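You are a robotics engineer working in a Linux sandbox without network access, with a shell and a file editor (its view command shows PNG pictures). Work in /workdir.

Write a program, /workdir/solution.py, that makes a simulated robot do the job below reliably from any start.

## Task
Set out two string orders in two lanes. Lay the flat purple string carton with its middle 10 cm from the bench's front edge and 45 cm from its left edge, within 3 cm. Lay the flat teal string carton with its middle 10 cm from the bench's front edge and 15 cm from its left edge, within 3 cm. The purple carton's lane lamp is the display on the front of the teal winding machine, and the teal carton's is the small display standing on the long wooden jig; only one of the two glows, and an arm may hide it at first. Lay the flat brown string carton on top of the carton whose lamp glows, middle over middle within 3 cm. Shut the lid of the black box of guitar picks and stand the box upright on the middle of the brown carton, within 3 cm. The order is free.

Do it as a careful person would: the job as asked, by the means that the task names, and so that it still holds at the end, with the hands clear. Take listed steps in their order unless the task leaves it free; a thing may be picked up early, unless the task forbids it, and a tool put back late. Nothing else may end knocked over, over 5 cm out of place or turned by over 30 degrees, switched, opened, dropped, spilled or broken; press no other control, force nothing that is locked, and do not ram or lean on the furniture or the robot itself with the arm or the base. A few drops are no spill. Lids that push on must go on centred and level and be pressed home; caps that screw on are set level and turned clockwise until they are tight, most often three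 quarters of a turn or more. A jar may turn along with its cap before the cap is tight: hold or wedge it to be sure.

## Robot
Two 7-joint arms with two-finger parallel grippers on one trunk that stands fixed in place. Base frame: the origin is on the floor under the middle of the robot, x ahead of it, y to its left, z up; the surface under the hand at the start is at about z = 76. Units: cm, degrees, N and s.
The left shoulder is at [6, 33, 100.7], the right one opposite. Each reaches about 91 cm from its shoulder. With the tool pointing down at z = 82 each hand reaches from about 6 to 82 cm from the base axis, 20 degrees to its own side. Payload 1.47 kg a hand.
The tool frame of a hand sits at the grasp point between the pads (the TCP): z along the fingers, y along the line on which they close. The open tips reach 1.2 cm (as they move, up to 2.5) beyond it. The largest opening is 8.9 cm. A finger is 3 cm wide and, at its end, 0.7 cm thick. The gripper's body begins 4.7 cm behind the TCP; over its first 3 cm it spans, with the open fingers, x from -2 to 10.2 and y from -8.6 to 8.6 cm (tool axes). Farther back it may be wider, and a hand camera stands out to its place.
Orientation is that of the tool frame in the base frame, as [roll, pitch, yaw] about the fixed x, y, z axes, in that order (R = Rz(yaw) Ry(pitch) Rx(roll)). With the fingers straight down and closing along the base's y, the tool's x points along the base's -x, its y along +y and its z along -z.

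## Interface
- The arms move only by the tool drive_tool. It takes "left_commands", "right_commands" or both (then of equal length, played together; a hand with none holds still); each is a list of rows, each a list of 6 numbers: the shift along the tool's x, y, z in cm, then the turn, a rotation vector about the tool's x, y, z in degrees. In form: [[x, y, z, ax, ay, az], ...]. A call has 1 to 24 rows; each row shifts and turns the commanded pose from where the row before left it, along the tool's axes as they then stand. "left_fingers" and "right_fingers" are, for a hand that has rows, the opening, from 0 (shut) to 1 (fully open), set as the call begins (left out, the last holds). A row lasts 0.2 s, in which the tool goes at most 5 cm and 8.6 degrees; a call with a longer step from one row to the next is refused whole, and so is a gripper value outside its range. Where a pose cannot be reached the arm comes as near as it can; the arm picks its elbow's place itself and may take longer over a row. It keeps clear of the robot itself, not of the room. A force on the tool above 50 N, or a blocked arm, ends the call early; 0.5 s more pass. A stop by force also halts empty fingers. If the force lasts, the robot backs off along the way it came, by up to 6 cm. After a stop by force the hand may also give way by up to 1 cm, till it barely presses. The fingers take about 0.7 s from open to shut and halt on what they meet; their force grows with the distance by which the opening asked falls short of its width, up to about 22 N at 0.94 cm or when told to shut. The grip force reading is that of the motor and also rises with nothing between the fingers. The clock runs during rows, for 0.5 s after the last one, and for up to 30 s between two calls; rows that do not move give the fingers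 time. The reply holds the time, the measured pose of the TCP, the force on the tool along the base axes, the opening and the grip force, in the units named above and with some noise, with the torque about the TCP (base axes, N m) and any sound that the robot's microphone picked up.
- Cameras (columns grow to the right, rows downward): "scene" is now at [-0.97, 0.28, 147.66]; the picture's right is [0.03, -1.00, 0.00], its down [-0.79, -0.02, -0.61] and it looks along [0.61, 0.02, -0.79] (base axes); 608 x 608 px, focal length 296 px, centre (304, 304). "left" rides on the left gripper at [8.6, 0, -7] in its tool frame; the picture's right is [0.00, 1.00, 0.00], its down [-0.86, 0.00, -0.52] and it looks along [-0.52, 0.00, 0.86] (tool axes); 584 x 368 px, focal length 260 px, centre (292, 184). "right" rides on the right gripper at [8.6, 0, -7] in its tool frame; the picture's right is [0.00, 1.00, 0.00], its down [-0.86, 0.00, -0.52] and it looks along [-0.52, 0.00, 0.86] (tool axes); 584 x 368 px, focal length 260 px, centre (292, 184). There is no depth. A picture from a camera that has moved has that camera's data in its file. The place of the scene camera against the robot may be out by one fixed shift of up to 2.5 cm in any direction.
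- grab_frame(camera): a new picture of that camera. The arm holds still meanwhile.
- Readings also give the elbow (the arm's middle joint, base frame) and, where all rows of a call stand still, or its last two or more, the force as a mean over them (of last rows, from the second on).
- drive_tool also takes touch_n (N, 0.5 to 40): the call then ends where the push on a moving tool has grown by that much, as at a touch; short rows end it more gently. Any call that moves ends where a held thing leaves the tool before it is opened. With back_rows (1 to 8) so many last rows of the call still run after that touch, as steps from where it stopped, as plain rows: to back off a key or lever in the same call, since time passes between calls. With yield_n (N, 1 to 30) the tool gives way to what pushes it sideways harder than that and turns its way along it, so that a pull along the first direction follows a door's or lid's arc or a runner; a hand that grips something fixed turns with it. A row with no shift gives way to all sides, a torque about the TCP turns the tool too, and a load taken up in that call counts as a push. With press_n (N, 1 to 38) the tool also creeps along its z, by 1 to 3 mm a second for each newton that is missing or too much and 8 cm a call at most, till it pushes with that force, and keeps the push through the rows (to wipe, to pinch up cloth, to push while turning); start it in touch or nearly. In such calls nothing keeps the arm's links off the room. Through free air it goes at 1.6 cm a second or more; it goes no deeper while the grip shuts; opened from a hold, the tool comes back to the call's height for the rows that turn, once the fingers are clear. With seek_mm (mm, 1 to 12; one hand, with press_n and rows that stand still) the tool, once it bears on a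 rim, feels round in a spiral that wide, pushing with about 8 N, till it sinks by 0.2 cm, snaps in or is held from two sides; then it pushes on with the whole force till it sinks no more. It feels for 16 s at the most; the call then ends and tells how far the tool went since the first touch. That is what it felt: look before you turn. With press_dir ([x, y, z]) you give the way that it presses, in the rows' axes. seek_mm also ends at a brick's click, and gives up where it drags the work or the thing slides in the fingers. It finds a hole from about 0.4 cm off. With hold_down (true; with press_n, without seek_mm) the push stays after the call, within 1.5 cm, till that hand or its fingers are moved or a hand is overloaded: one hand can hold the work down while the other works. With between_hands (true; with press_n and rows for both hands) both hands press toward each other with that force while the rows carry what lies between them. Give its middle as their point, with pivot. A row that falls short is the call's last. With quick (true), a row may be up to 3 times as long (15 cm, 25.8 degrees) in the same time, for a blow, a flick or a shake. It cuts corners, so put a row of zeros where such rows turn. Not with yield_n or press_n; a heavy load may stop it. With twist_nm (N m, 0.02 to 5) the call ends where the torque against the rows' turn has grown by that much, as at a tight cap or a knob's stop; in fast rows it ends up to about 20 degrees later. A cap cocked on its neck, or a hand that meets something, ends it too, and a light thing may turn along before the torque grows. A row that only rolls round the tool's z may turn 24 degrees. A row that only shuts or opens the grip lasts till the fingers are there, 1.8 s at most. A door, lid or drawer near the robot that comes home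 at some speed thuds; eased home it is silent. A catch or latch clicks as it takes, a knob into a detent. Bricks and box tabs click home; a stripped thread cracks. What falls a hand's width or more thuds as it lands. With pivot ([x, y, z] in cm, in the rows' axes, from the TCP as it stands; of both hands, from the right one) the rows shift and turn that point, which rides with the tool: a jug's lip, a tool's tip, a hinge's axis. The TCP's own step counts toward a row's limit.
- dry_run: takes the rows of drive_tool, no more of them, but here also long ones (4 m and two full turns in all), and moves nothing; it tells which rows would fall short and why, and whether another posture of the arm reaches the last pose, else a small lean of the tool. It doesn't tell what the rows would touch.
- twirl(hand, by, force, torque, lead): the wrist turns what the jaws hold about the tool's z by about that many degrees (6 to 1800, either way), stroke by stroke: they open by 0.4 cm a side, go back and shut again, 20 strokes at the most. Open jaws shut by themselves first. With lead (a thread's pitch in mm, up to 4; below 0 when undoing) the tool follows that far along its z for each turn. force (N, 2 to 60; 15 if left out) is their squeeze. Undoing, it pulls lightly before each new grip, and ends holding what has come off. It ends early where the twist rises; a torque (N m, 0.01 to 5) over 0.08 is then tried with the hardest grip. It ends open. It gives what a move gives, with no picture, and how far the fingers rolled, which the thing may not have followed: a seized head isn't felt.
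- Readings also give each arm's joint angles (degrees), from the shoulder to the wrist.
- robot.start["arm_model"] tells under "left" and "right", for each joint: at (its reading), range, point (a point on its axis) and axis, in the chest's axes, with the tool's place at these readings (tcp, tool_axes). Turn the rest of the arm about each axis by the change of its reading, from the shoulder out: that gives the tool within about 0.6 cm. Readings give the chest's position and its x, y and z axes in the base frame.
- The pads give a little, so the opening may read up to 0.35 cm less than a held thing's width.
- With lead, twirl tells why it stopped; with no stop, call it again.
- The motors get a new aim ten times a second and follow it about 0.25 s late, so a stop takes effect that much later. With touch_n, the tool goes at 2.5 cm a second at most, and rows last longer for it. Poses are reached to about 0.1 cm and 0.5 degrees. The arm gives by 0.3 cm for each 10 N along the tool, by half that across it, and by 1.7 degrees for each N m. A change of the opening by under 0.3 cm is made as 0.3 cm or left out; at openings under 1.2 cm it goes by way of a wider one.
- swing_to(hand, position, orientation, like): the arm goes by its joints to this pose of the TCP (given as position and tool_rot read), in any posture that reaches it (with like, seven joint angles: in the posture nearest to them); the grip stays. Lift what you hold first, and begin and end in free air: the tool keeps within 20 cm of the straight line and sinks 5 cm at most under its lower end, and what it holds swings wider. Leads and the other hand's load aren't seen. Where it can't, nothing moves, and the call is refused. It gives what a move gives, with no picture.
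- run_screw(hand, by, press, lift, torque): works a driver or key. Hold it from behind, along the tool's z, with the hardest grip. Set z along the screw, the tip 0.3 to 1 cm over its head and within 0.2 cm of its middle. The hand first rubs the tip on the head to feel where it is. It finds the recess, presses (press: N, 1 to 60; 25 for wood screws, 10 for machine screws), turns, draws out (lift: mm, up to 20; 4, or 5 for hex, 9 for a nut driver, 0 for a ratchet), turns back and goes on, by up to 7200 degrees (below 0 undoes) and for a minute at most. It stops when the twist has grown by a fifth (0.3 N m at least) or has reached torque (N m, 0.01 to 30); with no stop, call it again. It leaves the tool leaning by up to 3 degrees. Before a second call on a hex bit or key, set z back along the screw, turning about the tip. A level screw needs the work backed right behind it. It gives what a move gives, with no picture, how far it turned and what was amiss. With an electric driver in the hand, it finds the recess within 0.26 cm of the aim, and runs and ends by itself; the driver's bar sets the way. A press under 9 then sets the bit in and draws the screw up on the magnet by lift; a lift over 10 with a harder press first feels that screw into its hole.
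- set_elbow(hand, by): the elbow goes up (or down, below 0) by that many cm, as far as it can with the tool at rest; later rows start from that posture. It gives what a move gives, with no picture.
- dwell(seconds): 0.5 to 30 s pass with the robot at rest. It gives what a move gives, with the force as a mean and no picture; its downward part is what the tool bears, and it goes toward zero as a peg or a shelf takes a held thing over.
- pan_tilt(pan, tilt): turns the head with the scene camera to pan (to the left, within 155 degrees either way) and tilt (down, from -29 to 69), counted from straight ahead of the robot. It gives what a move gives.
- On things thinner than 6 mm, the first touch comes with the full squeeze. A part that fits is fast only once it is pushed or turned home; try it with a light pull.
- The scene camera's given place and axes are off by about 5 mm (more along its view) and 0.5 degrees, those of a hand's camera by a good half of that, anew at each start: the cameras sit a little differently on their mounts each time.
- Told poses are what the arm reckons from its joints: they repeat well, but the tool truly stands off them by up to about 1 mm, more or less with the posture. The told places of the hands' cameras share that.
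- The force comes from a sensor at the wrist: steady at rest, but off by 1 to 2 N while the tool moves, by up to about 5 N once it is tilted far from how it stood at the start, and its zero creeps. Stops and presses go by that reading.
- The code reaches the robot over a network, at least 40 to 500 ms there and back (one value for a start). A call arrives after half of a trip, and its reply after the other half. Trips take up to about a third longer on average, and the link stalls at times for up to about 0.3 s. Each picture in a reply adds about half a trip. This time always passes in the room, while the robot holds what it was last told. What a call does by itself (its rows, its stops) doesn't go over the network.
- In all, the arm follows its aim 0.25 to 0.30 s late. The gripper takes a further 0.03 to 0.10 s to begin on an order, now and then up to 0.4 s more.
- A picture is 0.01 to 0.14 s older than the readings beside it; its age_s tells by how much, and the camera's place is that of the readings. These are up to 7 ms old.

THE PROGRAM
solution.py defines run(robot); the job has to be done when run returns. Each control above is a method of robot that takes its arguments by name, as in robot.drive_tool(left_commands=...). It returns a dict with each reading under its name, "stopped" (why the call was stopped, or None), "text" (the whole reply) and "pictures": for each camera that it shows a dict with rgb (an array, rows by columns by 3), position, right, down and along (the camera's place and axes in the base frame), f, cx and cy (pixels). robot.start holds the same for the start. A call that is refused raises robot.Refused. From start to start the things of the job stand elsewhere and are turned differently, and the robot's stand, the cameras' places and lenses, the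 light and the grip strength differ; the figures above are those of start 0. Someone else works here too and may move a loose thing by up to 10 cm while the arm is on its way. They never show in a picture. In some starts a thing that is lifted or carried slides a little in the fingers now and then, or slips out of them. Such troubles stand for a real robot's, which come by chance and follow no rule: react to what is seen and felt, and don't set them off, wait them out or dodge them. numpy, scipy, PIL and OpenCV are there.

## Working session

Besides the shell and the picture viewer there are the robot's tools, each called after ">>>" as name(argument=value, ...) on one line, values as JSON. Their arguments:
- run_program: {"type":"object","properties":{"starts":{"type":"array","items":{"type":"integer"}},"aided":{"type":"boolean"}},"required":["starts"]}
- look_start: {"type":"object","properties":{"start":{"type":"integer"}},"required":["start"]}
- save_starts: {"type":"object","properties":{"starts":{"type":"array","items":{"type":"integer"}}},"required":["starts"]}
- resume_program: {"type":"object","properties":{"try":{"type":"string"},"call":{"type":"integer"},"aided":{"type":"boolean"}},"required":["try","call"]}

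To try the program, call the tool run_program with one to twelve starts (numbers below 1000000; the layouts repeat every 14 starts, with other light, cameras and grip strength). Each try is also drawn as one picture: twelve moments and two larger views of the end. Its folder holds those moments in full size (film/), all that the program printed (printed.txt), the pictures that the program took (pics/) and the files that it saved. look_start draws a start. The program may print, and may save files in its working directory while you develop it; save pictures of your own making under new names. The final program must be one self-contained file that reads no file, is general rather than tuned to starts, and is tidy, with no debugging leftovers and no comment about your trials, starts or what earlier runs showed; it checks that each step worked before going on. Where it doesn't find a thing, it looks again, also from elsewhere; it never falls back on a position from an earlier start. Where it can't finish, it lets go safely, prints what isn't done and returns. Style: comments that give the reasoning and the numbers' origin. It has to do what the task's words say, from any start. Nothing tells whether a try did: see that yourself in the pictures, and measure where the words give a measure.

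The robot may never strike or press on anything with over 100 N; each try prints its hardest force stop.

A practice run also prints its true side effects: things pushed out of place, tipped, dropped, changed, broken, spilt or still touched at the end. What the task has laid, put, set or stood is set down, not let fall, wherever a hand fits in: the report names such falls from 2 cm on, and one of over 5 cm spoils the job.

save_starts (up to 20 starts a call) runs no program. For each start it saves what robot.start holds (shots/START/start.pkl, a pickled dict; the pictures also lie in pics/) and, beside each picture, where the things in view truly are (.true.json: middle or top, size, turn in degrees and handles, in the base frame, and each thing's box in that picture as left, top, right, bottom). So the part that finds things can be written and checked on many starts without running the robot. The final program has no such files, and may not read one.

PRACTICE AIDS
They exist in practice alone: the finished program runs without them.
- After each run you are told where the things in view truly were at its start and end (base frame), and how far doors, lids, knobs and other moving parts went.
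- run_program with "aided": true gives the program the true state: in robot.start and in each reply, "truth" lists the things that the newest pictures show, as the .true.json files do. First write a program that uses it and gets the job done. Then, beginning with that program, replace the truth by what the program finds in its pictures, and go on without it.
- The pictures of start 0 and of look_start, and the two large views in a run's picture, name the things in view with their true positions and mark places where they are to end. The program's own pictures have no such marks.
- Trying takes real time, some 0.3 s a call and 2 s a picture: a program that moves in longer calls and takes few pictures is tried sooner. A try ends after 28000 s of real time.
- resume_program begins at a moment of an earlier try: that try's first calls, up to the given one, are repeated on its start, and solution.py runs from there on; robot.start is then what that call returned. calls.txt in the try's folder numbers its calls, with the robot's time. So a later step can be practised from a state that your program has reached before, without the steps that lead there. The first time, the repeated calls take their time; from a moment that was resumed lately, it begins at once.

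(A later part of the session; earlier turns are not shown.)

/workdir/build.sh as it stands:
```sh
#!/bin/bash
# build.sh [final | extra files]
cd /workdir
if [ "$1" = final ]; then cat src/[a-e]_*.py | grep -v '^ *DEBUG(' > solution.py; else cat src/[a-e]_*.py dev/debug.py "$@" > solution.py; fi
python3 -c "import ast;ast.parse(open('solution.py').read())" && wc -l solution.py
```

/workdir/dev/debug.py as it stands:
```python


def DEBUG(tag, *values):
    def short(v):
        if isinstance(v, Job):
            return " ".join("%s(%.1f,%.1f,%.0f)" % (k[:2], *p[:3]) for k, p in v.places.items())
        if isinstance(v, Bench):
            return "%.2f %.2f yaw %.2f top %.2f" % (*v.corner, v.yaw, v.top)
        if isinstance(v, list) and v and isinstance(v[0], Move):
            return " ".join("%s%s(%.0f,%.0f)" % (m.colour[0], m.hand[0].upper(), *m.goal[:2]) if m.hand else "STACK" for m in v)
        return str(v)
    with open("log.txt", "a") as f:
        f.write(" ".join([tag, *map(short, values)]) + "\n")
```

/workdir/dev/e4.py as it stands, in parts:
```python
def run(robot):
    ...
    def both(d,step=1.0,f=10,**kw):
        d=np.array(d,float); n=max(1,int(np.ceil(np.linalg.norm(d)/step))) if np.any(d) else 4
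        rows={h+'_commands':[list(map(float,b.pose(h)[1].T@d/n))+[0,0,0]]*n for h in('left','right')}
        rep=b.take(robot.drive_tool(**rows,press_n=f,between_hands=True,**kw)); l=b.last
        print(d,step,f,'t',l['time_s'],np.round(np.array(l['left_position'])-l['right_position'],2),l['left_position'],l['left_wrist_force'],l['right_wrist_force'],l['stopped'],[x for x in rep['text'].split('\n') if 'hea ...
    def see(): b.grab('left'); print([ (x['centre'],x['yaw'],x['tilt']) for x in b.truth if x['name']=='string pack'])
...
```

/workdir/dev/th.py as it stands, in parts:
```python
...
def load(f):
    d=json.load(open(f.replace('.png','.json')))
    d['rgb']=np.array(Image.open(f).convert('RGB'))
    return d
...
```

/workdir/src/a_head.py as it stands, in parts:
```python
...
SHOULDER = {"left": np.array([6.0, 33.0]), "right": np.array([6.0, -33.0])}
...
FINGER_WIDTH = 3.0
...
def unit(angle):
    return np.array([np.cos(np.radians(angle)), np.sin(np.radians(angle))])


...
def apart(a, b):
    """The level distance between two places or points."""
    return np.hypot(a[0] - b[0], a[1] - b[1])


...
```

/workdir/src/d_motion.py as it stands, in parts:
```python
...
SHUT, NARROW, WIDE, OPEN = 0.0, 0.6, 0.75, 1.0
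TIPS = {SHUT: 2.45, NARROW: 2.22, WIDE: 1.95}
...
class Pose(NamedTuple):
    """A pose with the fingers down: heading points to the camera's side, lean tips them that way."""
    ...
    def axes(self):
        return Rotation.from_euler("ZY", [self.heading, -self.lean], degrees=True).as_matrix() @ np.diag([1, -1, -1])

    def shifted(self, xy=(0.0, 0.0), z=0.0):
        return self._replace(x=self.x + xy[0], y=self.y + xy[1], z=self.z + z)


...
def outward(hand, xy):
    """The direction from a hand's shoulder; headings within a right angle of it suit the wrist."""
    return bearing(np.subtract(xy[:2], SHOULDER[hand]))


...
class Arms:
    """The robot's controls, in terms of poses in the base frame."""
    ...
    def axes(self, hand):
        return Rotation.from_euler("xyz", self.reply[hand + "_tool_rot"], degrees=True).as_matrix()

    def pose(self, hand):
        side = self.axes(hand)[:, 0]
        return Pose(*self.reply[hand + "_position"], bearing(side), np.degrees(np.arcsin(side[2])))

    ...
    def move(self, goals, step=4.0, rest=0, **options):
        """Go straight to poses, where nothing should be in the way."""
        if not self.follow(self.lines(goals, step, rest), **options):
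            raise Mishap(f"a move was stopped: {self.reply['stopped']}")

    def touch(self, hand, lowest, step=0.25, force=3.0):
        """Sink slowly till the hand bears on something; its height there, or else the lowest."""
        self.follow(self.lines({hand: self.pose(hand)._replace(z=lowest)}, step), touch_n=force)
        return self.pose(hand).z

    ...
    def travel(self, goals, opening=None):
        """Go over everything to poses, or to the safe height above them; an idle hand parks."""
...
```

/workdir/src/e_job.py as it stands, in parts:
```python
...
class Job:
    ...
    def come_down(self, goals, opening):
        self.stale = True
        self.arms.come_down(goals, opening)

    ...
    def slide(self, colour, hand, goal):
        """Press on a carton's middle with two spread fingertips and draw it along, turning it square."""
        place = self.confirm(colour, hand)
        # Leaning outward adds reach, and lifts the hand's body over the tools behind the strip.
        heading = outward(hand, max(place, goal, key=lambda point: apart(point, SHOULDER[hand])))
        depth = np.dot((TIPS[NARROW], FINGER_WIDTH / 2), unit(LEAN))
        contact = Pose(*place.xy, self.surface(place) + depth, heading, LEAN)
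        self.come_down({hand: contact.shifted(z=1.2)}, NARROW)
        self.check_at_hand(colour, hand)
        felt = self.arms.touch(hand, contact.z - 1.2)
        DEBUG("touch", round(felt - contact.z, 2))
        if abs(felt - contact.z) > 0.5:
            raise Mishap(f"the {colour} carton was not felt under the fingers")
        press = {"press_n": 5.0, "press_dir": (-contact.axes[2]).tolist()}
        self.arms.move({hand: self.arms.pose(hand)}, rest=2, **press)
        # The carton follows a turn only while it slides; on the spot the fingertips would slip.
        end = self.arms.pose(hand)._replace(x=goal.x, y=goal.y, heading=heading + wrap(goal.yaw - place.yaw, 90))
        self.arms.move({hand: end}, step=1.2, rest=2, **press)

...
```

>>> run_program(starts=[22,25,26,27,16,18], aided=true)

```text
start 22: the program ran to its end; ended at 211 s after 112 calls; force stops 0; side effects: none; picture: runs/017_start22/film.png
truly, at the start (base frame, cm): string pack middle [66.0, 21.7, 76.4], turned 179.0 degrees; workbench top [79.6, -12.5, 76.0], turned -90.0 degrees; string pack middle [52.5, 3.7, 76.4], turned -3.0 degrees; string pack middle [55.1, -21.8, 76.4], turned -178.0 degrees; pick box lid middle [50.0, -43.4, 82.9], turned to 100.1 degrees (shut 0.0, open 110.0); pick box middle [46.9, -39.0, 77.3], turned -145.0 degrees; guitar pick middle [47.0, -36.9, 76.5], turned -113.0 degrees; guitar pick middle [46.8, -41.0, 76.5], turned -43.0 degrees; felt dauber middle [72.5, -37.5, 78.0], turned -38.0 degrees; wax tin middle [75.0, -27.0, 77.0], turned -90.0 degrees
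truly, at the end (base frame, cm): string pack middle [51.4, 35.1, 76.4], turned 179.0 degrees; workbench top [79.6, -12.5, 76.0], turned -90.0 degrees; string pack middle [51.0, 4.6, 77.2], turned 0.0 degrees; string pack middle [51.1, 4.6, 76.4], turned -176.0 degrees; pick box lid middle [51.4, 4.7, 80.7], turned to -0.0 degrees (shut 0.0, open 110.0); pick box middle [51.5, 4.7, 78.9], turned -90.0 degrees
truly, parts that move: pick box lid turns from 0 (shut) to 110 (open) degrees: 100.1 at the start, -0 to 100.1 on the way, -0 at the end; jig tuning key turns from 0 (shut) to 360 (open) degrees: 0 at the start, 0 to 0 on the way, 0 at the end; polisher switch turns from -11 (shut) to 11 (open) degrees: -11 at the start, -11 to -11 on the way, -11 at the end; speed dial turns from 0 (shut) to 120 (open) degrees: 0 at the start, 0 to 0 on the way, 0 at the end; polishing wheel turns from 0 (shut) to 360 (open) degrees: 0 at the start, 0 to 0 on the way, 0 at the end; winder faceplate turns from 0 (shut) to 360 (open) degrees: 0 at the start, 0 to 0 on the way, 0 at the end
The job is done.

start 25: the program ran to its end; ended at 206 s after 99 calls; force stops 0; side effects: none; picture: runs/017_start25/film.png
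truly, at the start (base frame, cm): string pack middle [57.0, 24.0, 76.4], turned -90.0 degrees; workbench top [74.6, -12.5, 76.0], turned -90.0 degrees; string pack middle [59.2, 2.4, 76.4], turned -94.0 degrees; string pack middle [42.6, -10.3, 76.4], turned -104.0 degrees; pick box lid middle [62.6, -34.8, 82.9], turned to 100.1 degrees (shut 0.0, open 110.0); pick box middle [57.2, -34.5, 77.3], turned -93.0 degrees; guitar pick middle [55.6, -33.1, 76.5], turned -61.0 degrees; guitar pick middle [58.7, -35.8, 76.5], turned 9.0 degrees; felt dauber middle [67.5, -37.5, 78.0], turned -38.0 degrees; kitchen scale tare button middle [72.4, 67.5, 97.9], slid to -0.0 (shut 0.0, open 0.2); wax tin middle [70.0, -27.0, 77.0], turned -90.0 degrees; polishing pad middle [71.5, -48.5, 77.3]; sanding stick middle [69.2, -17.2, 76.6], turned -12.0 degrees; jack test block middle [67.5, -59.5, 77.1], turned -118.0 degrees; guitar pickup middle [79.5, -41.5, 76.9], turned -121.0 degrees
truly, at the end (base frame, cm): string pack middle [46.4, 35.4, 76.4], turned -90.0 degrees; workbench top [74.6, -12.5, 76.0], turned -90.0 degrees; string pack middle [45.5, 5.0, 77.2], turned -95.0 degrees; string pack middle [45.8, 5.3, 76.4], turned -91.0 degrees; pick box lid middle [45.5, 5.0, 80.7], turned to -0.0 degrees (shut 0.0, open 110.0); pick box middle [45.6, 5.0, 78.9], turned -90.0 degrees
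truly, parts that move: pick box lid turns from 0 (shut) to 110 (open) degrees: 100.1 at the start, -0 to 100.1 on the way, -0 at the end; kitchen scale tare button slides from 0 (shut) to 2 (open) mm: -0 at the start, -0 to -0 on the way, -0 at the end; jig tuning key turns from 0 (shut) to 360 (open) degrees: 0 at the start, 0 to 0 on the way, 0 at the end; speed dial turns from 0 (shut) to 120 (open) degrees: 0 at the start, 0 to 0 on the way, 0 at the end; winder faceplate turns from 0 (shut) to 360 (open) degrees: 0 at the start, 0 to 0 on the way, 0 at the end; polishing wheel turns from 0 (shut) to 360 (open) degrees: 0 at the start, 0 to 0 on the way, 0 at the end
The job is done.

start 26: the program ran to its end; ended at 268 s after 123 calls; force stops 0; side effects: none; picture: runs/017_start26/film.png
truly, at the start (base frame, cm): string pack middle [56.8, 20.3, 76.4], turned 93.0 degrees; workbench top [79.6, -17.5, 76.0], turned -90.0 degrees; string pack middle [59.1, -2.4, 76.4], turned 1.0 degrees; string pack middle [62.0, -15.0, 76.4], turned -90.0 degrees; pick box lid middle [50.6, -26.6, 82.9], turned to 100.1 degrees (shut 0.0, open 110.0); pick box middle [47.3, -22.4, 77.3], turned -142.0 degrees; guitar pick middle [47.3, -24.4, 76.5], turned -40.0 degrees; guitar pick middle [47.3, -20.3, 76.5], turned -110.0 degrees; sanding stick middle [74.2, -22.2, 76.6], turned -12.0 degrees; wax tin middle [75.0, -32.0, 77.0], turned -90.0 degrees; sanding block middle [75.5, -13.0, 77.4], turned -127.0 degrees; felt dauber middle [72.5, -42.5, 78.0], turned -38.0 degrees; jig tuning key middle [70.8, 1.2, 77.5], turned to 0.0 degrees (shut 0.0, open 360.0)
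truly, at the end (base frame, cm): string pack middle [51.1, 30.3, 76.4], turned 90.0 degrees; workbench top [79.6, -17.5, 76.0], turned -90.0 degrees; string pack middle [51.1, 0.2, 77.2], turned 0.0 degrees; string pack middle [51.2, 0.1, 76.4], turned -90.0 degrees; pick box lid middle [51.4, 0.5, 80.7], turned to -0.0 degrees (shut 0.0, open 110.0); pick box middle [51.4, 0.5, 78.9], turned -90.0 degrees
truly, parts that move: pick box lid turns from 0 (shut) to 110 (open) degrees: 100.1 at the start, -0 to 100.1 on the way, -0 at the end; jig tuning key turns from 0 (shut) to 360 (open) degrees: 0 at the start, 0 to 0 on the way, 0 at the end; speed dial turns from 0 (shut) to 120 (open) degrees: 0 at the start, 0 to 0 on the way, 0 at the end; new fret slides from 0 (shut) to 2 (open) mm: 0 at the start, 0 to 0 on the way, 0 at the end
The job is done.

start 27: the program ran to its end; ended at 213 s after 100 calls; force stops 0; side effects: none; picture: runs/017_start27/film.png
truly, at the start (base frame, cm): string pack middle [60.7, 38.6, 76.4], turned 5.0 degrees; workbench top [79.6, -7.5, 76.0], turned -90.0 degrees; string pack middle [62.0, 12.0, 76.4], turned -90.0 degrees; string pack middle [62.0, -5.0, 76.4], turned -90.0 degrees; pick box lid middle [53.4, -33.6, 82.9], turned to 100.1 degrees (shut 0.0, open 110.0); pick box middle [48.2, -34.9, 77.3], turned -76.0 degrees; jig tuning key middle [70.8, 11.2, 77.5], turned to 0.0 degrees (shut 0.0, open 360.0); guitar pick middle [46.3, -34.1, 76.5], turned -44.0 degrees; guitar pick middle [50.0, -35.7, 76.5], turned 26.0 degrees
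truly, at the end (base frame, cm): string pack middle [51.3, 39.9, 76.4], turned 1.0 degrees; workbench top [79.6, -7.5, 76.0], turned -90.0 degrees; string pack middle [51.8, 9.0, 77.2], turned -90.0 degrees; string pack middle [52.1, 9.1, 76.4], turned -90.0 degrees; pick box lid middle [51.8, 9.2, 80.7], turned to -0.0 degrees (shut 0.0, open 110.0); pick box middle [51.9, 9.2, 78.9], turned -90.0 degrees
truly, parts that move: pick box lid turns from 0 (shut) to 110 (open) degrees: 100.1 at the start, -0 to 100.1 on the way, -0 at the end; jig tuning key turns from 0 (shut) to 360 (open) degrees: 0 at the start, 0 to 0 on the way, 0 at the end; speed dial turns from 0 (shut) to 120 (open) degrees: 0 at the start, 0 to 0 on the way, 0 at the end; polishing wheel turns from 0 (shut) to 360 (open) degrees: 0 at the start, 0 to 0 on the way, 0 at the end
The job is done.

start 16: the program ran to its end; ended at 222 s after 112 calls; force stops 0; side effects: none; picture: runs/017_start16/film.png
truly, at the start (base frame, cm): string pack middle [62.0, 19.0, 76.4], turned -90.0 degrees; workbench top [79.6, -17.5, 76.0], turned -90.0 degrees; string pack middle [53.5, -3.0, 76.4], turned -3.0 degrees; string pack middle [62.0, -15.0, 76.4], turned -90.0 degrees; pick box lid middle [45.7, -35.7, 82.9], turned to 100.1 degrees (shut 0.0, open 110.0); pick box middle [51.1, -36.0, 77.3], turned 87.0 degrees; guitar pick middle [49.6, -34.7, 76.5], turned -171.0 degrees; guitar pick middle [52.7, -37.4, 76.5], turned 119.0 degrees; jig tuning key middle [70.8, 1.2, 77.5], turned to 0.0 degrees (shut 0.0, open 360.0); string jig middle [75.8, 20.0, 79.3], turned -90.0 degrees; wax tin middle [75.0, -32.0, 77.0], turned -90.0 degrees; felt dauber middle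 [72.5, -42.5, 78.0], turned -38.0 degrees; sanding stick middle [74.2, -22.2, 76.6], turned -12.0 degrees; sanding block middle [75.5, -13.0, 77.4], turned -127.0 degrees
truly, at the end (base frame, cm): string pack middle [51.1, 30.7, 76.4], turned -90.0 degrees; workbench top [79.6, -17.5, 76.0], turned -90.0 degrees; string pack middle [51.3, 0.3, 77.2], turned -1.0 degrees; string pack middle [51.5, 0.3, 76.4], turned -88.0 degrees; pick box lid middle [51.2, 0.3, 80.7], turned to -0.0 degrees (shut 0.0, open 110.0); pick box middle [51.2, 0.3, 78.9], turned 90.0 degrees
truly, parts that move: pick box lid turns from 0 (shut) to 110 (open) degrees: 100.1 at the start, -0 to 100.1 on the way, -0 at the end; jig tuning key turns from 0 (shut) to 360 (open) degrees: 0 at the start, 0 to 0 on the way, 0 at the end; polisher switch turns from -11 (shut) to 11 (open) degrees: -11 at the start, -11 to -11 on the way, -11 at the end; speed dial turns from 0 (shut) to 120 (open) degrees: 0 at the start, 0 to 0 on the way, 0 at the end; polishing wheel turns from 0 (shut) to 360 (open) degrees: 0 at the start, 0 to 0 on the way, 0 at the end; winder faceplate turns from 0 (shut) to 360 (open) degrees: 0 at the start, 0 to 0 on the way, 0 at the end
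The job is done.

start 18: the program ran to its end; ended at 331 s after 169 calls; force stops 0; side effects: none; picture: runs/017_start18/film.png
truly, at the start (base frame, cm): string pack middle [57.0, 24.0, 76.4], turned -90.0 degrees; workbench top [74.6, -12.5, 76.0], turned -90.0 degrees; string pack middle [55.9, 8.0, 76.4], turned 89.0 degrees; string pack middle [57.0, -10.0, 76.4], turned -90.0 degrees; pick box lid middle [49.8, -44.2, 82.9], turned to 100.1 degrees (shut 0.0, open 110.0); pick box middle [45.4, -41.1, 77.3], turned -126.0 degrees; jig tuning key middle [65.8, 6.2, 77.5], turned to 0.0 degrees (shut 0.0, open 360.0); string jig middle [70.8, 25.0, 79.3], turned -90.0 degrees; guitar pick middle [44.8, -39.1, 76.5], turned -94.0 degrees; sanding block middle [70.5, -8.0, 77.4], turned -127.0 degrees; guitar pick middle [45.9, -43.0, 76.5], turned -24.0 degrees; pickup bobbin middle [80.5, 6.0, 76.8], turned -68.0 degrees; sanding stick middle [69.2, -17.2, 76.6], turned -12.0 degrees; pickup bobbin middle [81.7, -4.0, 76.8], turned -126.0 degrees; reset button middle [87.1, 11.0, 78.8], slid to -0.0 (shut 0.0, open 0.3); speed dial middle [86.7, 2.2, 79.3], turned to 0.0 degrees (shut 0.0, open 120.0)
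truly, at the end (base frame, cm): string pack middle [46.3, 34.7, 76.4], turned -90.0 degrees; workbench top [74.6, -12.5, 76.0], turned -90.0 degrees; string pack middle [45.5, 5.8, 77.2], turned 90.0 degrees; string pack middle [46.5, 4.7, 76.4], turned -89.0 degrees; pick box lid middle [45.6, 5.9, 80.7], turned to -0.0 degrees (shut 0.0, open 110.0); pick box middle [45.7, 5.9, 78.9], turned -90.0 degrees
truly, parts that move: pick box lid turns from 0 (shut) to 110 (open) degrees: 100.1 at the start, -0 to 100.1 on the way, -0 at the end; jig tuning key turns from 0 (shut) to 360 (open) degrees: 0 at the start, 0 to 0 on the way, 0 at the end; reset button slides from 0 (shut) to 3 (open) mm: -0 at the start, -0 to -0 on the way, -0 at the end; speed dial turns from 0 (shut) to 120 (open) degrees: 0 at the start, 0 to 0 on the way, 0 at the end; polisher switch turns from -11 (shut) to 11 (open) degrees: -11 at the start, -11 to -11 on the way, -11 at the end; polishing wheel turns from 0 (shut) to 360 (open) degrees: 0 at the start, 0 to 0 on the way, 0 at the end; winder faceplate turns from 0 (shut) to 360 (open) degrees: 0 at the start, 0 to 0 on the way, 0 at the end
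The job is done.
```

```bash
cd /workdir; for d in runs/017_*; do echo == $d; grep lamps $d/log.txt | tr '\n' ' '; echo; done; grep -v -e span -e lamps runs/017_start18/log.txt; tail -12 runs/017_start27/log.txt
```

```text
== runs/017_start16
lamps ['teal'] lamps ['teal'] lamps ['teal'] lamps ['teal'] lamps ['teal'] 
== runs/017_start18
lamps ['teal'] lamps ['teal'] lamps ['teal'] lamps ['teal'] lamps ['teal'] 
== runs/017_start22
lamps ['teal'] lamps ['teal'] lamps ['teal'] lamps ['teal'] lamps ['teal'] 
== runs/017_start25
lamps ['teal'] lamps ['teal'] lamps ['teal'] lamps ['teal'] lamps ['teal'] 
== runs/017_start26
lamps ['teal'] lamps ['teal'] lamps ['teal'] lamps ['teal'] lamps ['teal'] 
== runs/017_start27
lamps ['teal'] lamps ['teal'] lamps ['teal'] lamps ['teal'] lamps ['teal'] 
bench 36.10 49.90 yaw 0.00 top 76.04 purple
survey te(56.8,24.0,-0) br(55.7,8.1,-1) pu(57.0,-10.2,0) bo(45.2,-41.5,327)
survey te(56.8,23.9,0) br(55.7,8.1,-1) pu(57.0,-10.1,0) bo(45.1,-41.2,141)
plan tL(46,35) STACK bR(46,5)
at hand teal [0.2 0.1] 0.69
touch 0.02
survey te(46.2,34.5,0) br(55.8,8.1,-1) pu(56.9,-10.1,0) bo(45.1,-41.2,143)
plan STACK bR(46,5)
at hand brown [0.2 0.8] 0.46
survey te(46.2,34.5,-0) br(56.8,-10.1,-2) pu(56.8,-10.1,-2) bo(45.1,-41.1,141)
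plan bR(46,5)
at hand brown [-0.2  0.1] 0.79
touch -0.02
survey te(46.2,34.5,0) br(46.4,4.7,0) pu(47.4,3.6,0) bo(45.1,-41.2,142)
plan bL(45,6)
at hand brown [0.5 0. ] 0.85
touch 0.01
survey te(46.3,34.5,0) br(45.5,6.0,1) pu(46.4,4.8,1) bo(45.1,-41.2,141)
plan []
grip 7.0 None
grip 7.0 None
set down 0.07
survey te(46.2,34.5,0) br(45.4,5.9,-1) pu(46.5,4.7,-1) bo(45.5,6.0,181)
plan STACK
grip 7.04 None
grip 7.04 None
set down 0.08
survey te(46.1,34.5,0) br(45.4,6.0,1) pu(46.4,4.9,1) bo(43.0,-21.2,-0)
plan []
grip 7.0 None
grip 7.0 None
set down 0.05
survey te(46.1,34.5,0) br(45.3,5.9,0) pu(46.4,4.8,0) bo(45.6,6.1,2)
plan STACK
grip 7.07 None
grip 7.07 None
set down 0.15
survey te(46.2,34.5,0) br(45.4,6.0,0) pu(46.3,4.8,0) bo(43.1,-21.3,-0)
plan []
grip 7.0 None
grip 7.0 None
set down 0.05
survey te(46.1,34.5,0) br(45.3,5.9,0) pu(46.3,4.8,0) bo(45.7,6.2,1)
at hand brown [-0.1 -0.1] 0.74
touch 0.07
survey te(60.7,38.3,5) br(52.1,9.0,1) pu(52.1,9.0,1) bo(48.0,-34.7,16)
plan tL(51,40)
at hand teal [ 0.3 -0. ] 0.64
touch -0.02
survey te(51.4,39.4,2) br(52.0,9.0,0) pu(52.0,9.0,0) bo(48.0,-34.7,17)
plan []
grip 6.99 None
grip 6.99 None
set down 0.08
survey te(51.4,39.4,2) br(52.0,8.9,0) pu(52.0,8.9,0) bo(51.9,9.3,3)
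```

```bash
cd /workdir; grep -n grab runs/017_start18/calls.txt | sed -n 1,40p | tr '\n' ' '; cat > dev/t_drag.py <<'EOF'


def truth(arms):
    r = arms.robot.grab_frame(camera="scene")
    return [np.array([*t["centre"], t["yaw"]]) for t in r["truth"] if t["name"] == "string pack"]

def pile(arms):
    T = truth(arms)
    top = max(T, key=lambda t: t[2])
    base = min((t for t in T if t is not top), key=lambda t: apart(t, top))
    return top, base

def run(robot):
    arms = Arms(robot)
    robot.pan_tilt(pan=0, tilt=52)
    a, b = np.array([57., -10.]), np.array([46., -2.])
    a, b = np.array([57., -10.]), np.array([46., 5.])
    for hand, force, step, lean in TESTS:
        top, base = pile(arms)
        goal = a if apart(top, a) > apart(top, b) else b
        heading = outward(hand, max(top[:2], goal, key=lambda p: apart(p, SHOULDER[hand])))
        depth = np.dot((TIPS[NARROW], FINGER_WIDTH / 2), unit(lean)) if lean else TIPS[NARROW]
        contact = Pose(*top[:2], 77.6 + depth, heading, lean)
        arms.come_down({hand: contact.shifted(z=1.2)}, NARROW)
        arms.touch(hand, contact.z - 1.2)
        press = {"press_n": force, "press_dir": (-contact.axes[2]).tolist()}
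        arms.move({hand: arms.pose(hand)}, rest=2, **press)
        p0 = arms.pose(hand)
        arms.move({hand: p0._replace(x=goal[0], y=goal[1])}, step=step, rest=2, **press)
        p1 = arms.pose(hand)
        F = arms.reply[hand + "_wrist_force"]
        arms.travel({})
        top2, base2 = pile(arms)
        DEBUG(hand, force, step, lean, "hand", np.round(np.subtract(p1[:2], p0[:2]), 1), "top", np.round((top2 - top)[[0, 1, 3]], 1),
              "drift", np.round((top2 - top - base2 + base)[[0, 1, 3]], 1), "offset", np.round((top2 - base2)[:2], 1), F)

TESTS = [(h, f, s, l) for h, f, s, l in [("right", 5., 1.2, 15), ("right", 10., 1.2, 15), ("right", 5., 0.5, 15), ("right", 16., 1.2, 15), ("right", 3., 1.2, 15), ("left", 5., 1.2, 15), ("right", 5., 1.2, 0), ("right", 5., 2.4, 15)] for _ in range(2)]
EOF
./build.sh dev/t_drag.py
```

```text
4:4 8.5 s grab_frame 6:6 9.9 s grab_frame 8:8 11.3 s grab_frame 10:10 12.8 s grab_frame 12:12 15.8 s grab_frame 14:14 17.7 s grab_frame 16:16 20.0 s grab_frame 22:22 35.4 s grab_frame 23:23 35.5 s grab_frame 25:25 39.0 s grab_frame 36:36 62.2 s grab_frame 37:37 62.3 s grab_frame 39:39 66.3 s grab_frame 42:42 73.5 s grab_frame 48:48 84.8 s grab_frame 49:49 84.9 s grab_frame 51:51 89.0 s grab_frame 53:53 91.2 s grab_frame 56:56 101.8 s grab_frame 72:72 128.7 s grab_frame 73:73 128.8 s grab_frame 75:75 132.4 s grab_frame 78:78 139.2 s grab_frame 84:84 151.3 s grab_frame 85:85 151.4 s grab_frame 87:87 155.1 s grab_frame 90:90 162.0 s grab_frame 96:96 170.8 s grab_frame 97:97 170.9 s grab_frame 99:99 174.8 s grab_frame 101:101 178.3 s grab_frame 111:111 206.1 s grab_frame 112:112 206.2 s grab_frame 114:114 210.8 s grab_frame 124:124 235.8 s grab_frame 125:125 236.0 s grab_frame 127:127 240.0 s grab_frame 129:129 242.6 s grab_frame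 139:139 267.4 s grab_frame 140:140 267.5 s grab_frame 1064 solution.py
```

>>> resume_program(try="runs/017_start18", call=73, aided=true)

```text
start 18: the program crashed; ended at 211 s after 35 calls; force stops 0; side effects: none; picture: runs/018_start18/film.png
truly, at the start (base frame, cm): string pack middle [57.0, 24.0, 76.4], turned -90.0 degrees; workbench top [74.6, -12.5, 76.0], turned -90.0 degrees; string pack middle [55.9, 8.0, 76.4], turned 89.0 degrees; string pack middle [57.0, -10.0, 76.4], turned -90.0 degrees; pick box lid middle [49.8, -44.2, 82.9], turned to 100.1 degrees (shut 0.0, open 110.0); pick box middle [45.4, -41.1, 77.3], turned -126.0 degrees; jig tuning key middle [65.8, 6.2, 77.5], turned to 0.0 degrees (shut 0.0, open 360.0); string jig middle [70.8, 25.0, 79.3], turned -90.0 degrees; guitar pick middle [44.8, -39.1, 76.5], turned -94.0 degrees; sanding block middle [70.5, -8.0, 77.4], turned -127.0 degrees; guitar pick middle [45.9, -43.0, 76.5], turned -24.0 degrees; pickup bobbin middle [80.5, 6.0, 76.8], turned -68.0 degrees; sanding stick middle [69.2, -17.2, 76.6], turned -12.0 degrees; pickup bobbin middle [81.7, -4.0, 76.8], turned -126.0 degrees; reset button middle [87.1, 11.0, 78.8], slid to -0.0 (shut 0.0, open 0.3); speed dial middle [86.7, 2.2, 79.3], turned to 0.0 degrees (shut 0.0, open 120.0)
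truly, at the end (base frame, cm): string pack middle [46.3, 34.7, 76.4], turned -90.0 degrees; string pack middle [56.8, -9.8, 77.2], turned 88.0 degrees; string pack middle [57.2, -9.9, 76.4], turned -90.0 degrees; pick box lid middle [45.4, -41.1, 79.1], turned to -0.0 degrees (shut 0.0, open 110.0); pick box middle [45.4, -41.1, 77.3], turned -126.0 degrees; sanding block middle [70.5, -8.0, 77.4], turned -127.0 degrees; sanding stick middle [69.2, -17.2, 76.6], turned -12.0 degrees; jig tuning key middle [65.8, 6.2, 77.5], turned to 0.0 degrees (shut 0.0, open 360.0); wax tin middle [70.0, -27.0, 77.0], turned -90.0 degrees; fretboard sample middle [78.0, -18.0, 77.0], turned -90.0 degrees; pickup bobbin middle [81.7, -4.0, 76.8], turned -126.0 degrees; pickup bobbin middle [80.5, 6.0, 76.8], turned -68.0 degrees; felt dauber middle [67.5, -37.5, 78.0], turned -38.0 degrees; winder switch middle [87.0, -3.2, 80.0], turned to -11.0 degrees (shut -11.0, open 11.0); speed dial middle [86.7, 2.2, 79.3], turned to 0.0 degrees (shut 0.0, open 120.0); guitar pickup middle [83.5, -33.0, 76.9], turned -66.0 degrees
truly, parts that move: pick box lid turns from 0 (shut) to 110 (open) degrees: 100.1 at the start, -0 to 100.1 on the way, -0 at the end; jig tuning key turns from 0 (shut) to 360 (open) degrees: 0 at the start, 0 to 0 on the way, 0 at the end; reset button slides from 0 (shut) to 3 (open) mm: -0 at the start, -0 to -0 on the way, -0 at the end; speed dial turns from 0 (shut) to 120 (open) degrees: 0 at the start, 0 to 0 on the way, 0 at the end; polisher switch turns from -11 (shut) to 11 (open) degrees: -11 at the start, -11 to -11 on the way, -11 at the end; winder switch turns from -11 (shut) to 11 (open) degrees: -11 at the start, -11 to -11 on the way, -11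 at the end
Traceback (most recent call last):
  File "solution.py", line 1059, in run
    arms.travel({})
    ~~~~~~~~~~~^^^^
  File "solution.py", line 647, in travel
    self.move(low, step=3.0)
    ~~~~~~~~~^^^^^^^^^^^^^^^
  File "solution.py", line 632, in move
    raise Mishap(f"a move was stopped: {self.reply['stopped']}")
<run_path>.Mishap: a move was stopped: stopped in row 3 (right hand): the held thing left the tool; the commanded pose is now the measured one
```

```bash
cd /workdir; cat runs/018_start18/log.txt; python3 - <<'EOF'
s=open('dev/t_drag.py').read()
s=s.replace("        arms.travel({})\n","""        try:
            arms.travel({})
        except Mishap as m:
            DEBUG(m)
            arms.travel({})
""")
s=s.replace('[("right", 5., 1.2, 15), ("right", 10., 1.2, 15), ','[')
open('dev/t_drag.py','w').write(s)
EOF
./build.sh dev/t_drag.py
```

```text
right 5.0 1.2 15 hand [-10.9  15. ] top [-10.5  14.4  -1. ] drift [-0.1  0.2 -1. ] offset [-0.3  0.2] [0.1, -1.2, 4.8]
right 5.0 1.2 15 hand [ 10.9 -14.2] top [ 10.9 -14.2   0. ] drift [-0.1 -0.   0. ] offset [-0.4  0.2] [-0.2, 1.7, 5.6]
right 10.0 1.2 15 hand [-11.   14.7] top [-11.   14.7   0. ] drift [0.1 0.  0. ] offset [-0.3  0.2] [2.2, -2.0, 10.2]
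1068 solution.py
```

>>> resume_program(try="runs/017_start18", call=73, aided=true)

```text
start 18: the program crashed; ended at 198 s after 28 calls; force stops 0; side effects: none; picture: runs/019_start18/film.png
truly, at the start (base frame, cm): string pack middle [57.0, 24.0, 76.4], turned -90.0 degrees; workbench top [74.6, -12.5, 76.0], turned -90.0 degrees; string pack middle [55.9, 8.0, 76.4], turned 89.0 degrees; string pack middle [57.0, -10.0, 76.4], turned -90.0 degrees; pick box lid middle [49.8, -44.2, 82.9], turned to 100.1 degrees (shut 0.0, open 110.0); pick box middle [45.4, -41.1, 77.3], turned -126.0 degrees; jig tuning key middle [65.8, 6.2, 77.5], turned to 0.0 degrees (shut 0.0, open 360.0); string jig middle [70.8, 25.0, 79.3], turned -90.0 degrees; guitar pick middle [44.8, -39.1, 76.5], turned -94.0 degrees; sanding block middle [70.5, -8.0, 77.4], turned -127.0 degrees; guitar pick middle [45.9, -43.0, 76.5], turned -24.0 degrees; pickup bobbin middle [80.5, 6.0, 76.8], turned -68.0 degrees; sanding stick middle [69.2, -17.2, 76.6], turned -12.0 degrees; pickup bobbin middle [81.7, -4.0, 76.8], turned -126.0 degrees; reset button middle [87.1, 11.0, 78.8], slid to -0.0 (shut 0.0, open 0.3); speed dial middle [86.7, 2.2, 79.3], turned to 0.0 degrees (shut 0.0, open 120.0)
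truly, at the end (base frame, cm): string pack middle [46.3, 34.7, 76.4], turned -90.0 degrees; string pack middle [46.5, 4.8, 77.2], turned 90.0 degrees; string pack middle [46.7, 4.8, 76.4], turned -89.0 degrees; pick box lid middle [45.4, -41.1, 79.1], turned to -0.0 degrees (shut 0.0, open 110.0); pick box middle [45.4, -41.1, 77.3], turned -126.0 degrees; jig tuning key middle [65.8, 6.2, 77.5], turned to 0.0 degrees (shut 0.0, open 360.0); sanding block middle [70.5, -8.0, 77.4], turned -127.0 degrees; sanding stick middle [69.2, -17.2, 76.6], turned -12.0 degrees; string jig middle [70.8, 25.0, 79.3], turned -90.0 degrees; pickup bobbin middle [81.7, -4.0, 76.8], turned -126.0 degrees; speed dial middle [86.7, 2.2, 79.3], turned to 0.0 degrees (shut 0.0, open 120.0)
truly, parts that move: pick box lid turns from 0 (shut) to 110 (open) degrees: 100.1 at the start, -0 to 100.1 on the way, -0 at the end; jig tuning key turns from 0 (shut) to 360 (open) degrees: 0 at the start, 0 to 0 on the way, 0 at the end; reset button slides from 0 (shut) to 3 (open) mm: -0 at the start, -0 to -0 on the way, -0 at the end; speed dial turns from 0 (shut) to 120 (open) degrees: 0 at the start, 0 to 0 on the way, 0 at the end
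Traceback (most recent call last):
  File "solution.py", line 1060, in run
    arms.travel({})
    ~~~~~~~~~~~^^^^
  File "solution.py", line 647, in travel
    self.move(low, step=3.0)
    ~~~~~~~~~^^^^^^^^^^^^^^^
  File "solution.py", line 632, in move
    raise Mishap(f"a move was stopped: {self.reply['stopped']}")
<run_path>.Mishap: a move was stopped: stopped in row 2 (right hand): the held thing left the tool; the commanded pose is now the measured one

During handling of the above exception, another exception occurred:

Traceback (most recent call last):
  File "solution.py", line 1062, in run
    DEBUG(m)
    ~~~~~^^^
  File "solution.py", line 1027, in DEBUG
    f.write(" ".join([tag, *map(short, values)]) + "\n")
            ~~~~~~~~^^^^^^^^^^^^^^^^^^^^^^^^^^^^
TypeError: sequence item 0: expected str instance, Mishap found
```

```bash
cd /workdir; cat runs/019_start18/log.txt
```

```text
right 5.0 0.5 15 hand [-10.9  14.8] top [-10.5  14.3   0. ] drift [ 0.  -0.1  0. ] offset [-0.2 -0.1] [1.9, -1.5, 4.9]
right 5.0 0.5 15 hand [ 10.6 -14.1] top [ 10.4 -13.8   0. ] drift [0. 0. 0.] offset [-0.2 -0.1] [-0.9, 1.5, 4.1]
```

```bash
cd /workdir; cat runs/012_start18/log.txt | grep -v span | tail -22; ls runs/017_start18/pics | grep png | tr '\n' ' '
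```

```text
bench 36.20 49.90 yaw 0.00 top 76.01 teal
survey te(56.8,23.9,0) br(55.8,8.1,-1) pu(57.0,-10.2,-0) bo(45.2,-41.5,327)
survey te(56.8,23.9,0) br(55.7,8.1,-1) pu(57.0,-10.2,0) bo(45.1,-41.2,142)
plan tL(44,23) STACK bL(46,35) pR(46,5)
touch 0.06
survey te(44.4,22.7,-0) br(55.7,8.1,-1) pu(57.0,-10.2,-0) bo(45.0,-41.2,143)
plan STACK bL(46,35) pR(46,5)
survey te(44.3,23.0,-0) br(44.3,23.0,-0) pu(57.0,-10.2,-0) bo(45.1,-41.3,142)
plan bL(46,35) pR(46,5)
touch 0.05
survey te(46.1,34.2,-0) br(46.1,34.2,-0) pu(57.0,-10.1,0) bo(45.1,-41.2,143)
plan pR(46,5)
touch -0.01
survey te(46.1,34.2,-0) br(46.1,34.2,-0) pu(46.5,5.0,0) bo(45.0,-41.2,142)
plan []
grip 7.0
grip 7.0
survey te(46.1,34.2,-0) br(46.1,34.2,-0) pu(46.5,5.0,0) bo(43.1,-21.2,0)
plan []
grip 7.0
grip 7.0
survey te(46.2,34.2,-0) br(46.2,34.2,-0) pu(46.5,5.0,0) bo(46.3,34.2,7)
000_left.png 000_right.png 000_scene.png 005_scene.png 007_scene.png 009_scene.png 011_scene.png 013_left.png 015_left.png 018_left.png 026_left.png 027_right.png 030_right.png 044_left.png 045_right.png 048_left.png 052_left.png 059_left.png 060_right.png 063_right.png 065_right.png 070_left.png 090_left.png 091_right.png 093_right.png 097_right.png 104_left.png 105_right.png 108_left.png 111_left.png 118_left.png 119_right.png 122_right.png 124_right.png 136_left.png 137_right.png 140_left.png 152_left.png 153_right.png 155_right.png 157_right.png 169_left.png 170_right.png 172_left.png 184_left.png 185_right.png 187_right.png 189_right.png 200_left.png 201_right.png 
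```

```bash
cd /workdir; python3 -c "
from PIL import Image
fs=['093_right','097_right','104_left','108_left']
ims=[Image.open('runs/017_start18/pics/'+f+'.png').convert('RGB') for f in fs]
W=Image.new('RGB',(584*2,368*2))
for i,im in enumerate(ims): W.paste(im,((i%2)*584,(i//2)*368))
W.save('tmp/drag.png')"; sed -n 72,86p runs/017_start18/calls.txt
```

```text
72 128.7 s grab_frame
73 128.8 s grab_frame
74 132.4 s drive_tool
75 132.4 s grab_frame
76 134.2 s drive_tool
77 139.2 s drive_tool
78 139.2 s grab_frame
79 141.5 s drive_tool
80 142.7 s drive_tool
81 146.8 s drive_tool
82 148.2 s drive_tool
83 151.2 s drive_tool
84 151.3 s grab_frame
85 151.4 s grab_frame
86 155.1 s drive_tool
```

View /workdir/tmp/drag.png

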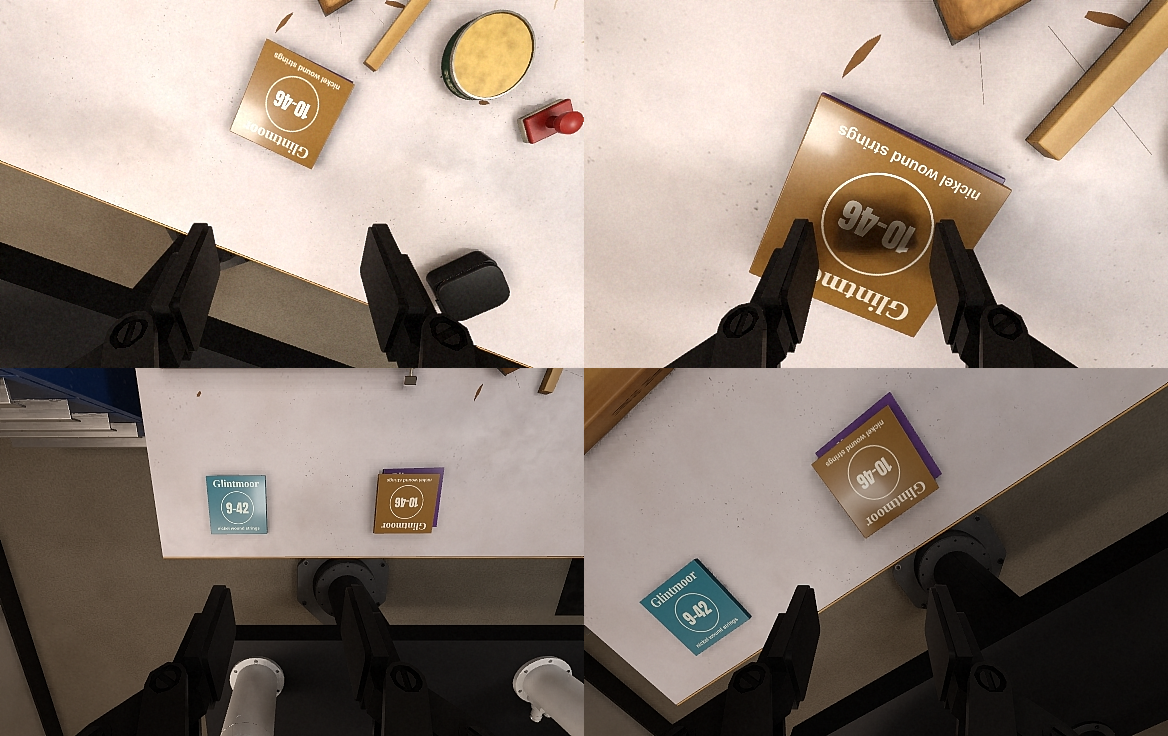

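```bash
cd /workdir; python3 - <<'EOF'
s=open('dev/t_drag.py').read()
s=s.replace("DEBUG(m)","DEBUG('m', m)")
s=s.replace("for hand, force, step, lean in TESTS:","for hand, force, step, lean, turn, off in TESTS:")
s=s.replace("contact = Pose(*top[:2],","contact = Pose(*(top[:2] + off),")
s=s.replace("p0._replace(x=goal[0], y=goal[1])","p0._replace(x=goal[0], y=goal[1], heading=p0.heading + turn)")
s=s.replace('DEBUG(hand, force, step, lean, ','DEBUG(hand, force, step, lean, turn, off, ')
s=s[:s.index("TESTS = [")]+'''TESTS = [("right", f, 1.2, 15, t * sign, o) for f in (5., 8.) for t, o in ((2, (0, -0.3)), (6, (0, 0)), (0, (0.7, 0.7))) for sign in (1, -1)]
TESTS += [("left", 5., 1.2, 15, 0, (0, 0))] * 2 + [("right", 3., 1.2, 15, 0, (0, 0))] * 2
'''
open('dev/t_drag.py','w').write(s)
EOF
./build.sh dev/t_drag.py
```

```text
1069 solution.py
```

>>> resume_program(try="runs/017_start18", call=73, aided=true)

```text
start 18: the program ran to its end; ended at 473 s after 145 calls; force stops 0; side effects: none; picture: runs/020_start18/film.png
truly, at the start (base frame, cm): string pack middle [57.0, 24.0, 76.4], turned -90.0 degrees; workbench top [74.6, -12.5, 76.0], turned -90.0 degrees; string pack middle [55.9, 8.0, 76.4], turned 89.0 degrees; string pack middle [57.0, -10.0, 76.4], turned -90.0 degrees; pick box lid middle [49.8, -44.2, 82.9], turned to 100.1 degrees (shut 0.0, open 110.0); pick box middle [45.4, -41.1, 77.3], turned -126.0 degrees; jig tuning key middle [65.8, 6.2, 77.5], turned to 0.0 degrees (shut 0.0, open 360.0); string jig middle [70.8, 25.0, 79.3], turned -90.0 degrees; guitar pick middle [44.8, -39.1, 76.5], turned -94.0 degrees; sanding block middle [70.5, -8.0, 77.4], turned -127.0 degrees; guitar pick middle [45.9, -43.0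, 76.5], turned -24.0 degrees; pickup bobbin middle [80.5, 6.0, 76.8], turned -68.0 degrees; sanding stick middle [69.2, -17.2, 76.6], turned -12.0 degrees; pickup bobbin middle [81.7, -4.0, 76.8], turned -126.0 degrees; reset button middle [87.1, 11.0, 78.8], slid to -0.0 (shut 0.0, open 0.3); speed dial middle [86.7, 2.2, 79.3], turned to 0.0 degrees (shut 0.0, open 120.0)
truly, at the end (base frame, cm): string pack middle [46.3, 34.7, 76.4], turned -90.0 degrees; workbench top [74.6, -12.5, 76.0], turned -90.0 degrees; string pack middle [56.9, -9.8, 77.2], turned 88.0 degrees; string pack middle [57.2, -9.9, 76.4], turned -91.0 degrees; pick box lid middle [45.4, -41.1, 79.1], turned to -0.0 degrees (shut 0.0, open 110.0); pick box middle [45.4, -41.1, 77.3], turned -126.0 degrees
truly, parts that move: pick box lid turns from 0 (shut) to 110 (open) degrees: 100.1 at the start, -0 to 100.1 on the way, -0 at the end; jig tuning key turns from 0 (shut) to 360 (open) degrees: 0 at the start, 0 to 0 on the way, 0 at the end; reset button slides from 0 (shut) to 3 (open) mm: -0 at the start, -0 to -0 on the way, -0 at the end; speed dial turns from 0 (shut) to 120 (open) degrees: 0 at the start, 0 to 0 on the way, 0 at the end
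```

```bash
cd /workdir; cat runs/020_start18/log.txt
```

```text
right 5.0 1.2 15 2 (0, -0.3) hand [-10.9  15.2] top [-10.3  14.3   1. ] drift [-0.1  0.   0. ] offset [-0.3  0. ] [0.1, -1.1, 4.9]
right 5.0 1.2 15 -2 (0, -0.3) hand [ 10.4 -13.8] top [ 10.4 -13.5  -2. ] drift [-0. -0. -1.] offset [-0.3  0. ] [-0.8, 0.4, 5.1]
right 5.0 1.2 15 6 (0, 0) hand [-10.8  14.2] top [-10.7  14.2   6. ] drift [0.1 0.  0. ] offset [-0.2  0. ] [0.8, -2.3, 5.4]
right 5.0 1.2 15 -6 (0, 0) hand [ 10.8 -15. ] top [ 10.5 -14.5  -5. ] drift [-0.1  0.   1. ] offset [-0.3  0. ] [-0.9, 0.8, 5.0]
right 5.0 1.2 15 0 (0.7, 0.7) hand [-11.5  13.8] top [-11.3  13.8   0. ] drift [0.1 0.  0. ] offset [-0.2  0. ] [0.8, -1.7, 5.4]
right 5.0 1.2 15 0 (0.7, 0.7) hand [ 10.7 -14.9] top [ 10.7 -14.8   0. ] drift [ 0. -0.  0.] offset [-0.2  0. ] [-2.0, 0.4, 6.3]
right 8.0 1.2 15 2 (0, -0.3) hand [-10.   15.7] top [-9.9 15.8  2. ] drift [0.  0.1 0. ] offset [-0.2  0.1] [1.3, -2.3, 8.3]
right 8.0 1.2 15 -2 (0, -0.3) hand [ 10.9 -14.8] top [ 10.7 -14.5  -2. ] drift [-0.1  0.  -1. ] offset [-0.3  0.1] [-2.1, 1.3, 8.6]
right 8.0 1.2 15 6 (0, 0) hand [-10.9  14. ] top [-10.7  13.8   6. ] drift [ 0.1 -0.1  1. ] offset [-0.2  0. ] [0.1, -3.1, 8.5]
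right 8.0 1.2 15 -6 (0, 0) hand [ 10.7 -14.5] top [ 10.7 -14.3  -6. ] drift [-0.  0. -1.] offset [-0.2  0. ] [-1.4, 0.9, 8.4]
right 8.0 1.2 15 0 (0.7, 0.7) hand [-11.7  13.8] top [-11.6  13.8   0. ] drift [0. 0. 0.] offset [-0.2  0. ] [1.8, -2.6, 8.1]
right 8.0 1.2 15 0 (0.7, 0.7) hand [ 10.8 -14.6] top [ 10.8 -14.6   0. ] drift [0.  0.1 0. ] offset [-0.2  0.1] [-1.3, 2.6, 7.2]
left 5.0 1.2 15 0 (0, 0) hand [-10.1  15.7] top [-9.1 13.5 -1. ] drift [-0.2  0.   1. ] offset [-0.4  0.1] [0.4, 0.0, 5.9]
left 5.0 1.2 15 0 (0, 0) hand [ 10.1 -13.1] top [ 10.1 -13.1   0. ] drift [ 0.1 -0.   0. ] offset [-0.3  0.1] [-0.6, 1.7, 5.1]
right 3.0 1.2 15 0 (0, 0) hand [-11.  15.] top [-10.9  14.8   0. ] drift [-0.1  0.   0. ] offset [-0.4  0.1] [-0.2, -1.8, 3.6]
right 3.0 1.2 15 0 (0, 0) hand [ 10.7 -14.6] top [ 10.7 -14.5   0. ] drift [0.1 0.  0. ] offset [-0.3  0.1] [-1.3, 0.2, 3.1]
```

```bash
cd /workdir; python3 - <<'EOF'
import pickle,glob
for f in sorted(glob.glob('shots/*/start.pkl'),key=lambda f:int(f.split('/')[1])):
    d=pickle.load(open(f,'rb'))
    print(f.split('/')[1],[ [round(x) for x in d[k]] for k in ('left_position','left_tool_rot','right_position','right_tool_rot')], round(d['left_joint angles'][-1]), round(d['right_joint angles'][-1]))
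EOF
```

```text
0 [[46, 8, 103], [180, 0, 180], [40, -24, 111], [-180, 0, -180]] -147 -139
1 [[44, 13, 106], [180, 0, 180], [47, -31, 105], [180, 0, 180]] -149 -160
2 [[46, 7, 102], [180, 0, -180], [38, -26, 108], [-180, 0, -180]] -147 -139
3 [[46, 6, 99], [-180, 0, 180], [45, -30, 104], [-180, 0, -180]] -146 -157
4 [[39, 7, 109], [180, 0, -180], [36, -29, 110], [-180, 0, 180]] -141 -138
5 [[45, 8, 105], [-180, 0, 180], [40, -23, 107], [-180, 0, 180]] -148 -139
6 [[44, 16, 106], [-180, 0, 180], [43, -18, 106], [-180, 0, 180]] -152 -139
7 [[39, 4, 109], [180, 0, 180], [39, -25, 105], [-180, 0, 180]] -140 -138
8 [[46, 3, 99], [-180, 0, 180], [44, -31, 101], [180, 0, 180]] -143 156
9 [[35, 61, 110], [180, 0, 180], [37, -14, 109], [180, 0, -180]] 134 -139
10 [[44, 14, 101], [180, 0, 180], [40, -24, 105], [180, 0, 180]] -152 -138
11 [[39, 55, 107], [180, 0, 180], [41, -21, 103], [180, 0, -180]] 147 -138
12 [[38, 9, 109], [-180, 0, -180], [39, -25, 111], [-180, 0, -180]] -140 -139
13 [[44, 15, 104], [180, 0, -180], [56, -34, 101], [-180, 0, 180]] -152 -155
14 [[45, 11, 102], [-180, 0, 180], [46, -29, 101], [-180, 0, 180]] -151 -154
15 [[44, 13, 102], [-180, 0, -180], [35, -18, 112], [180, 0, -180]] -149 -138
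16 [[45, 9, 101], [-180, 0, 180], [45, -30, 105], [-180, 0, -180]] -149 -157
17 [[40, 54, 106], [180, 0, 180], [45, -37, 107], [-180, 0, -180]] 147 158
18 [[49, 10, 102], [-180, 0, -180], [35, -30, 110], [180, 0, 180]] -152 -137
19 [[46, 8, 104], [-180, 0, 180], [45, -33, 102], [-180, 0, -180]] -147 -157
```

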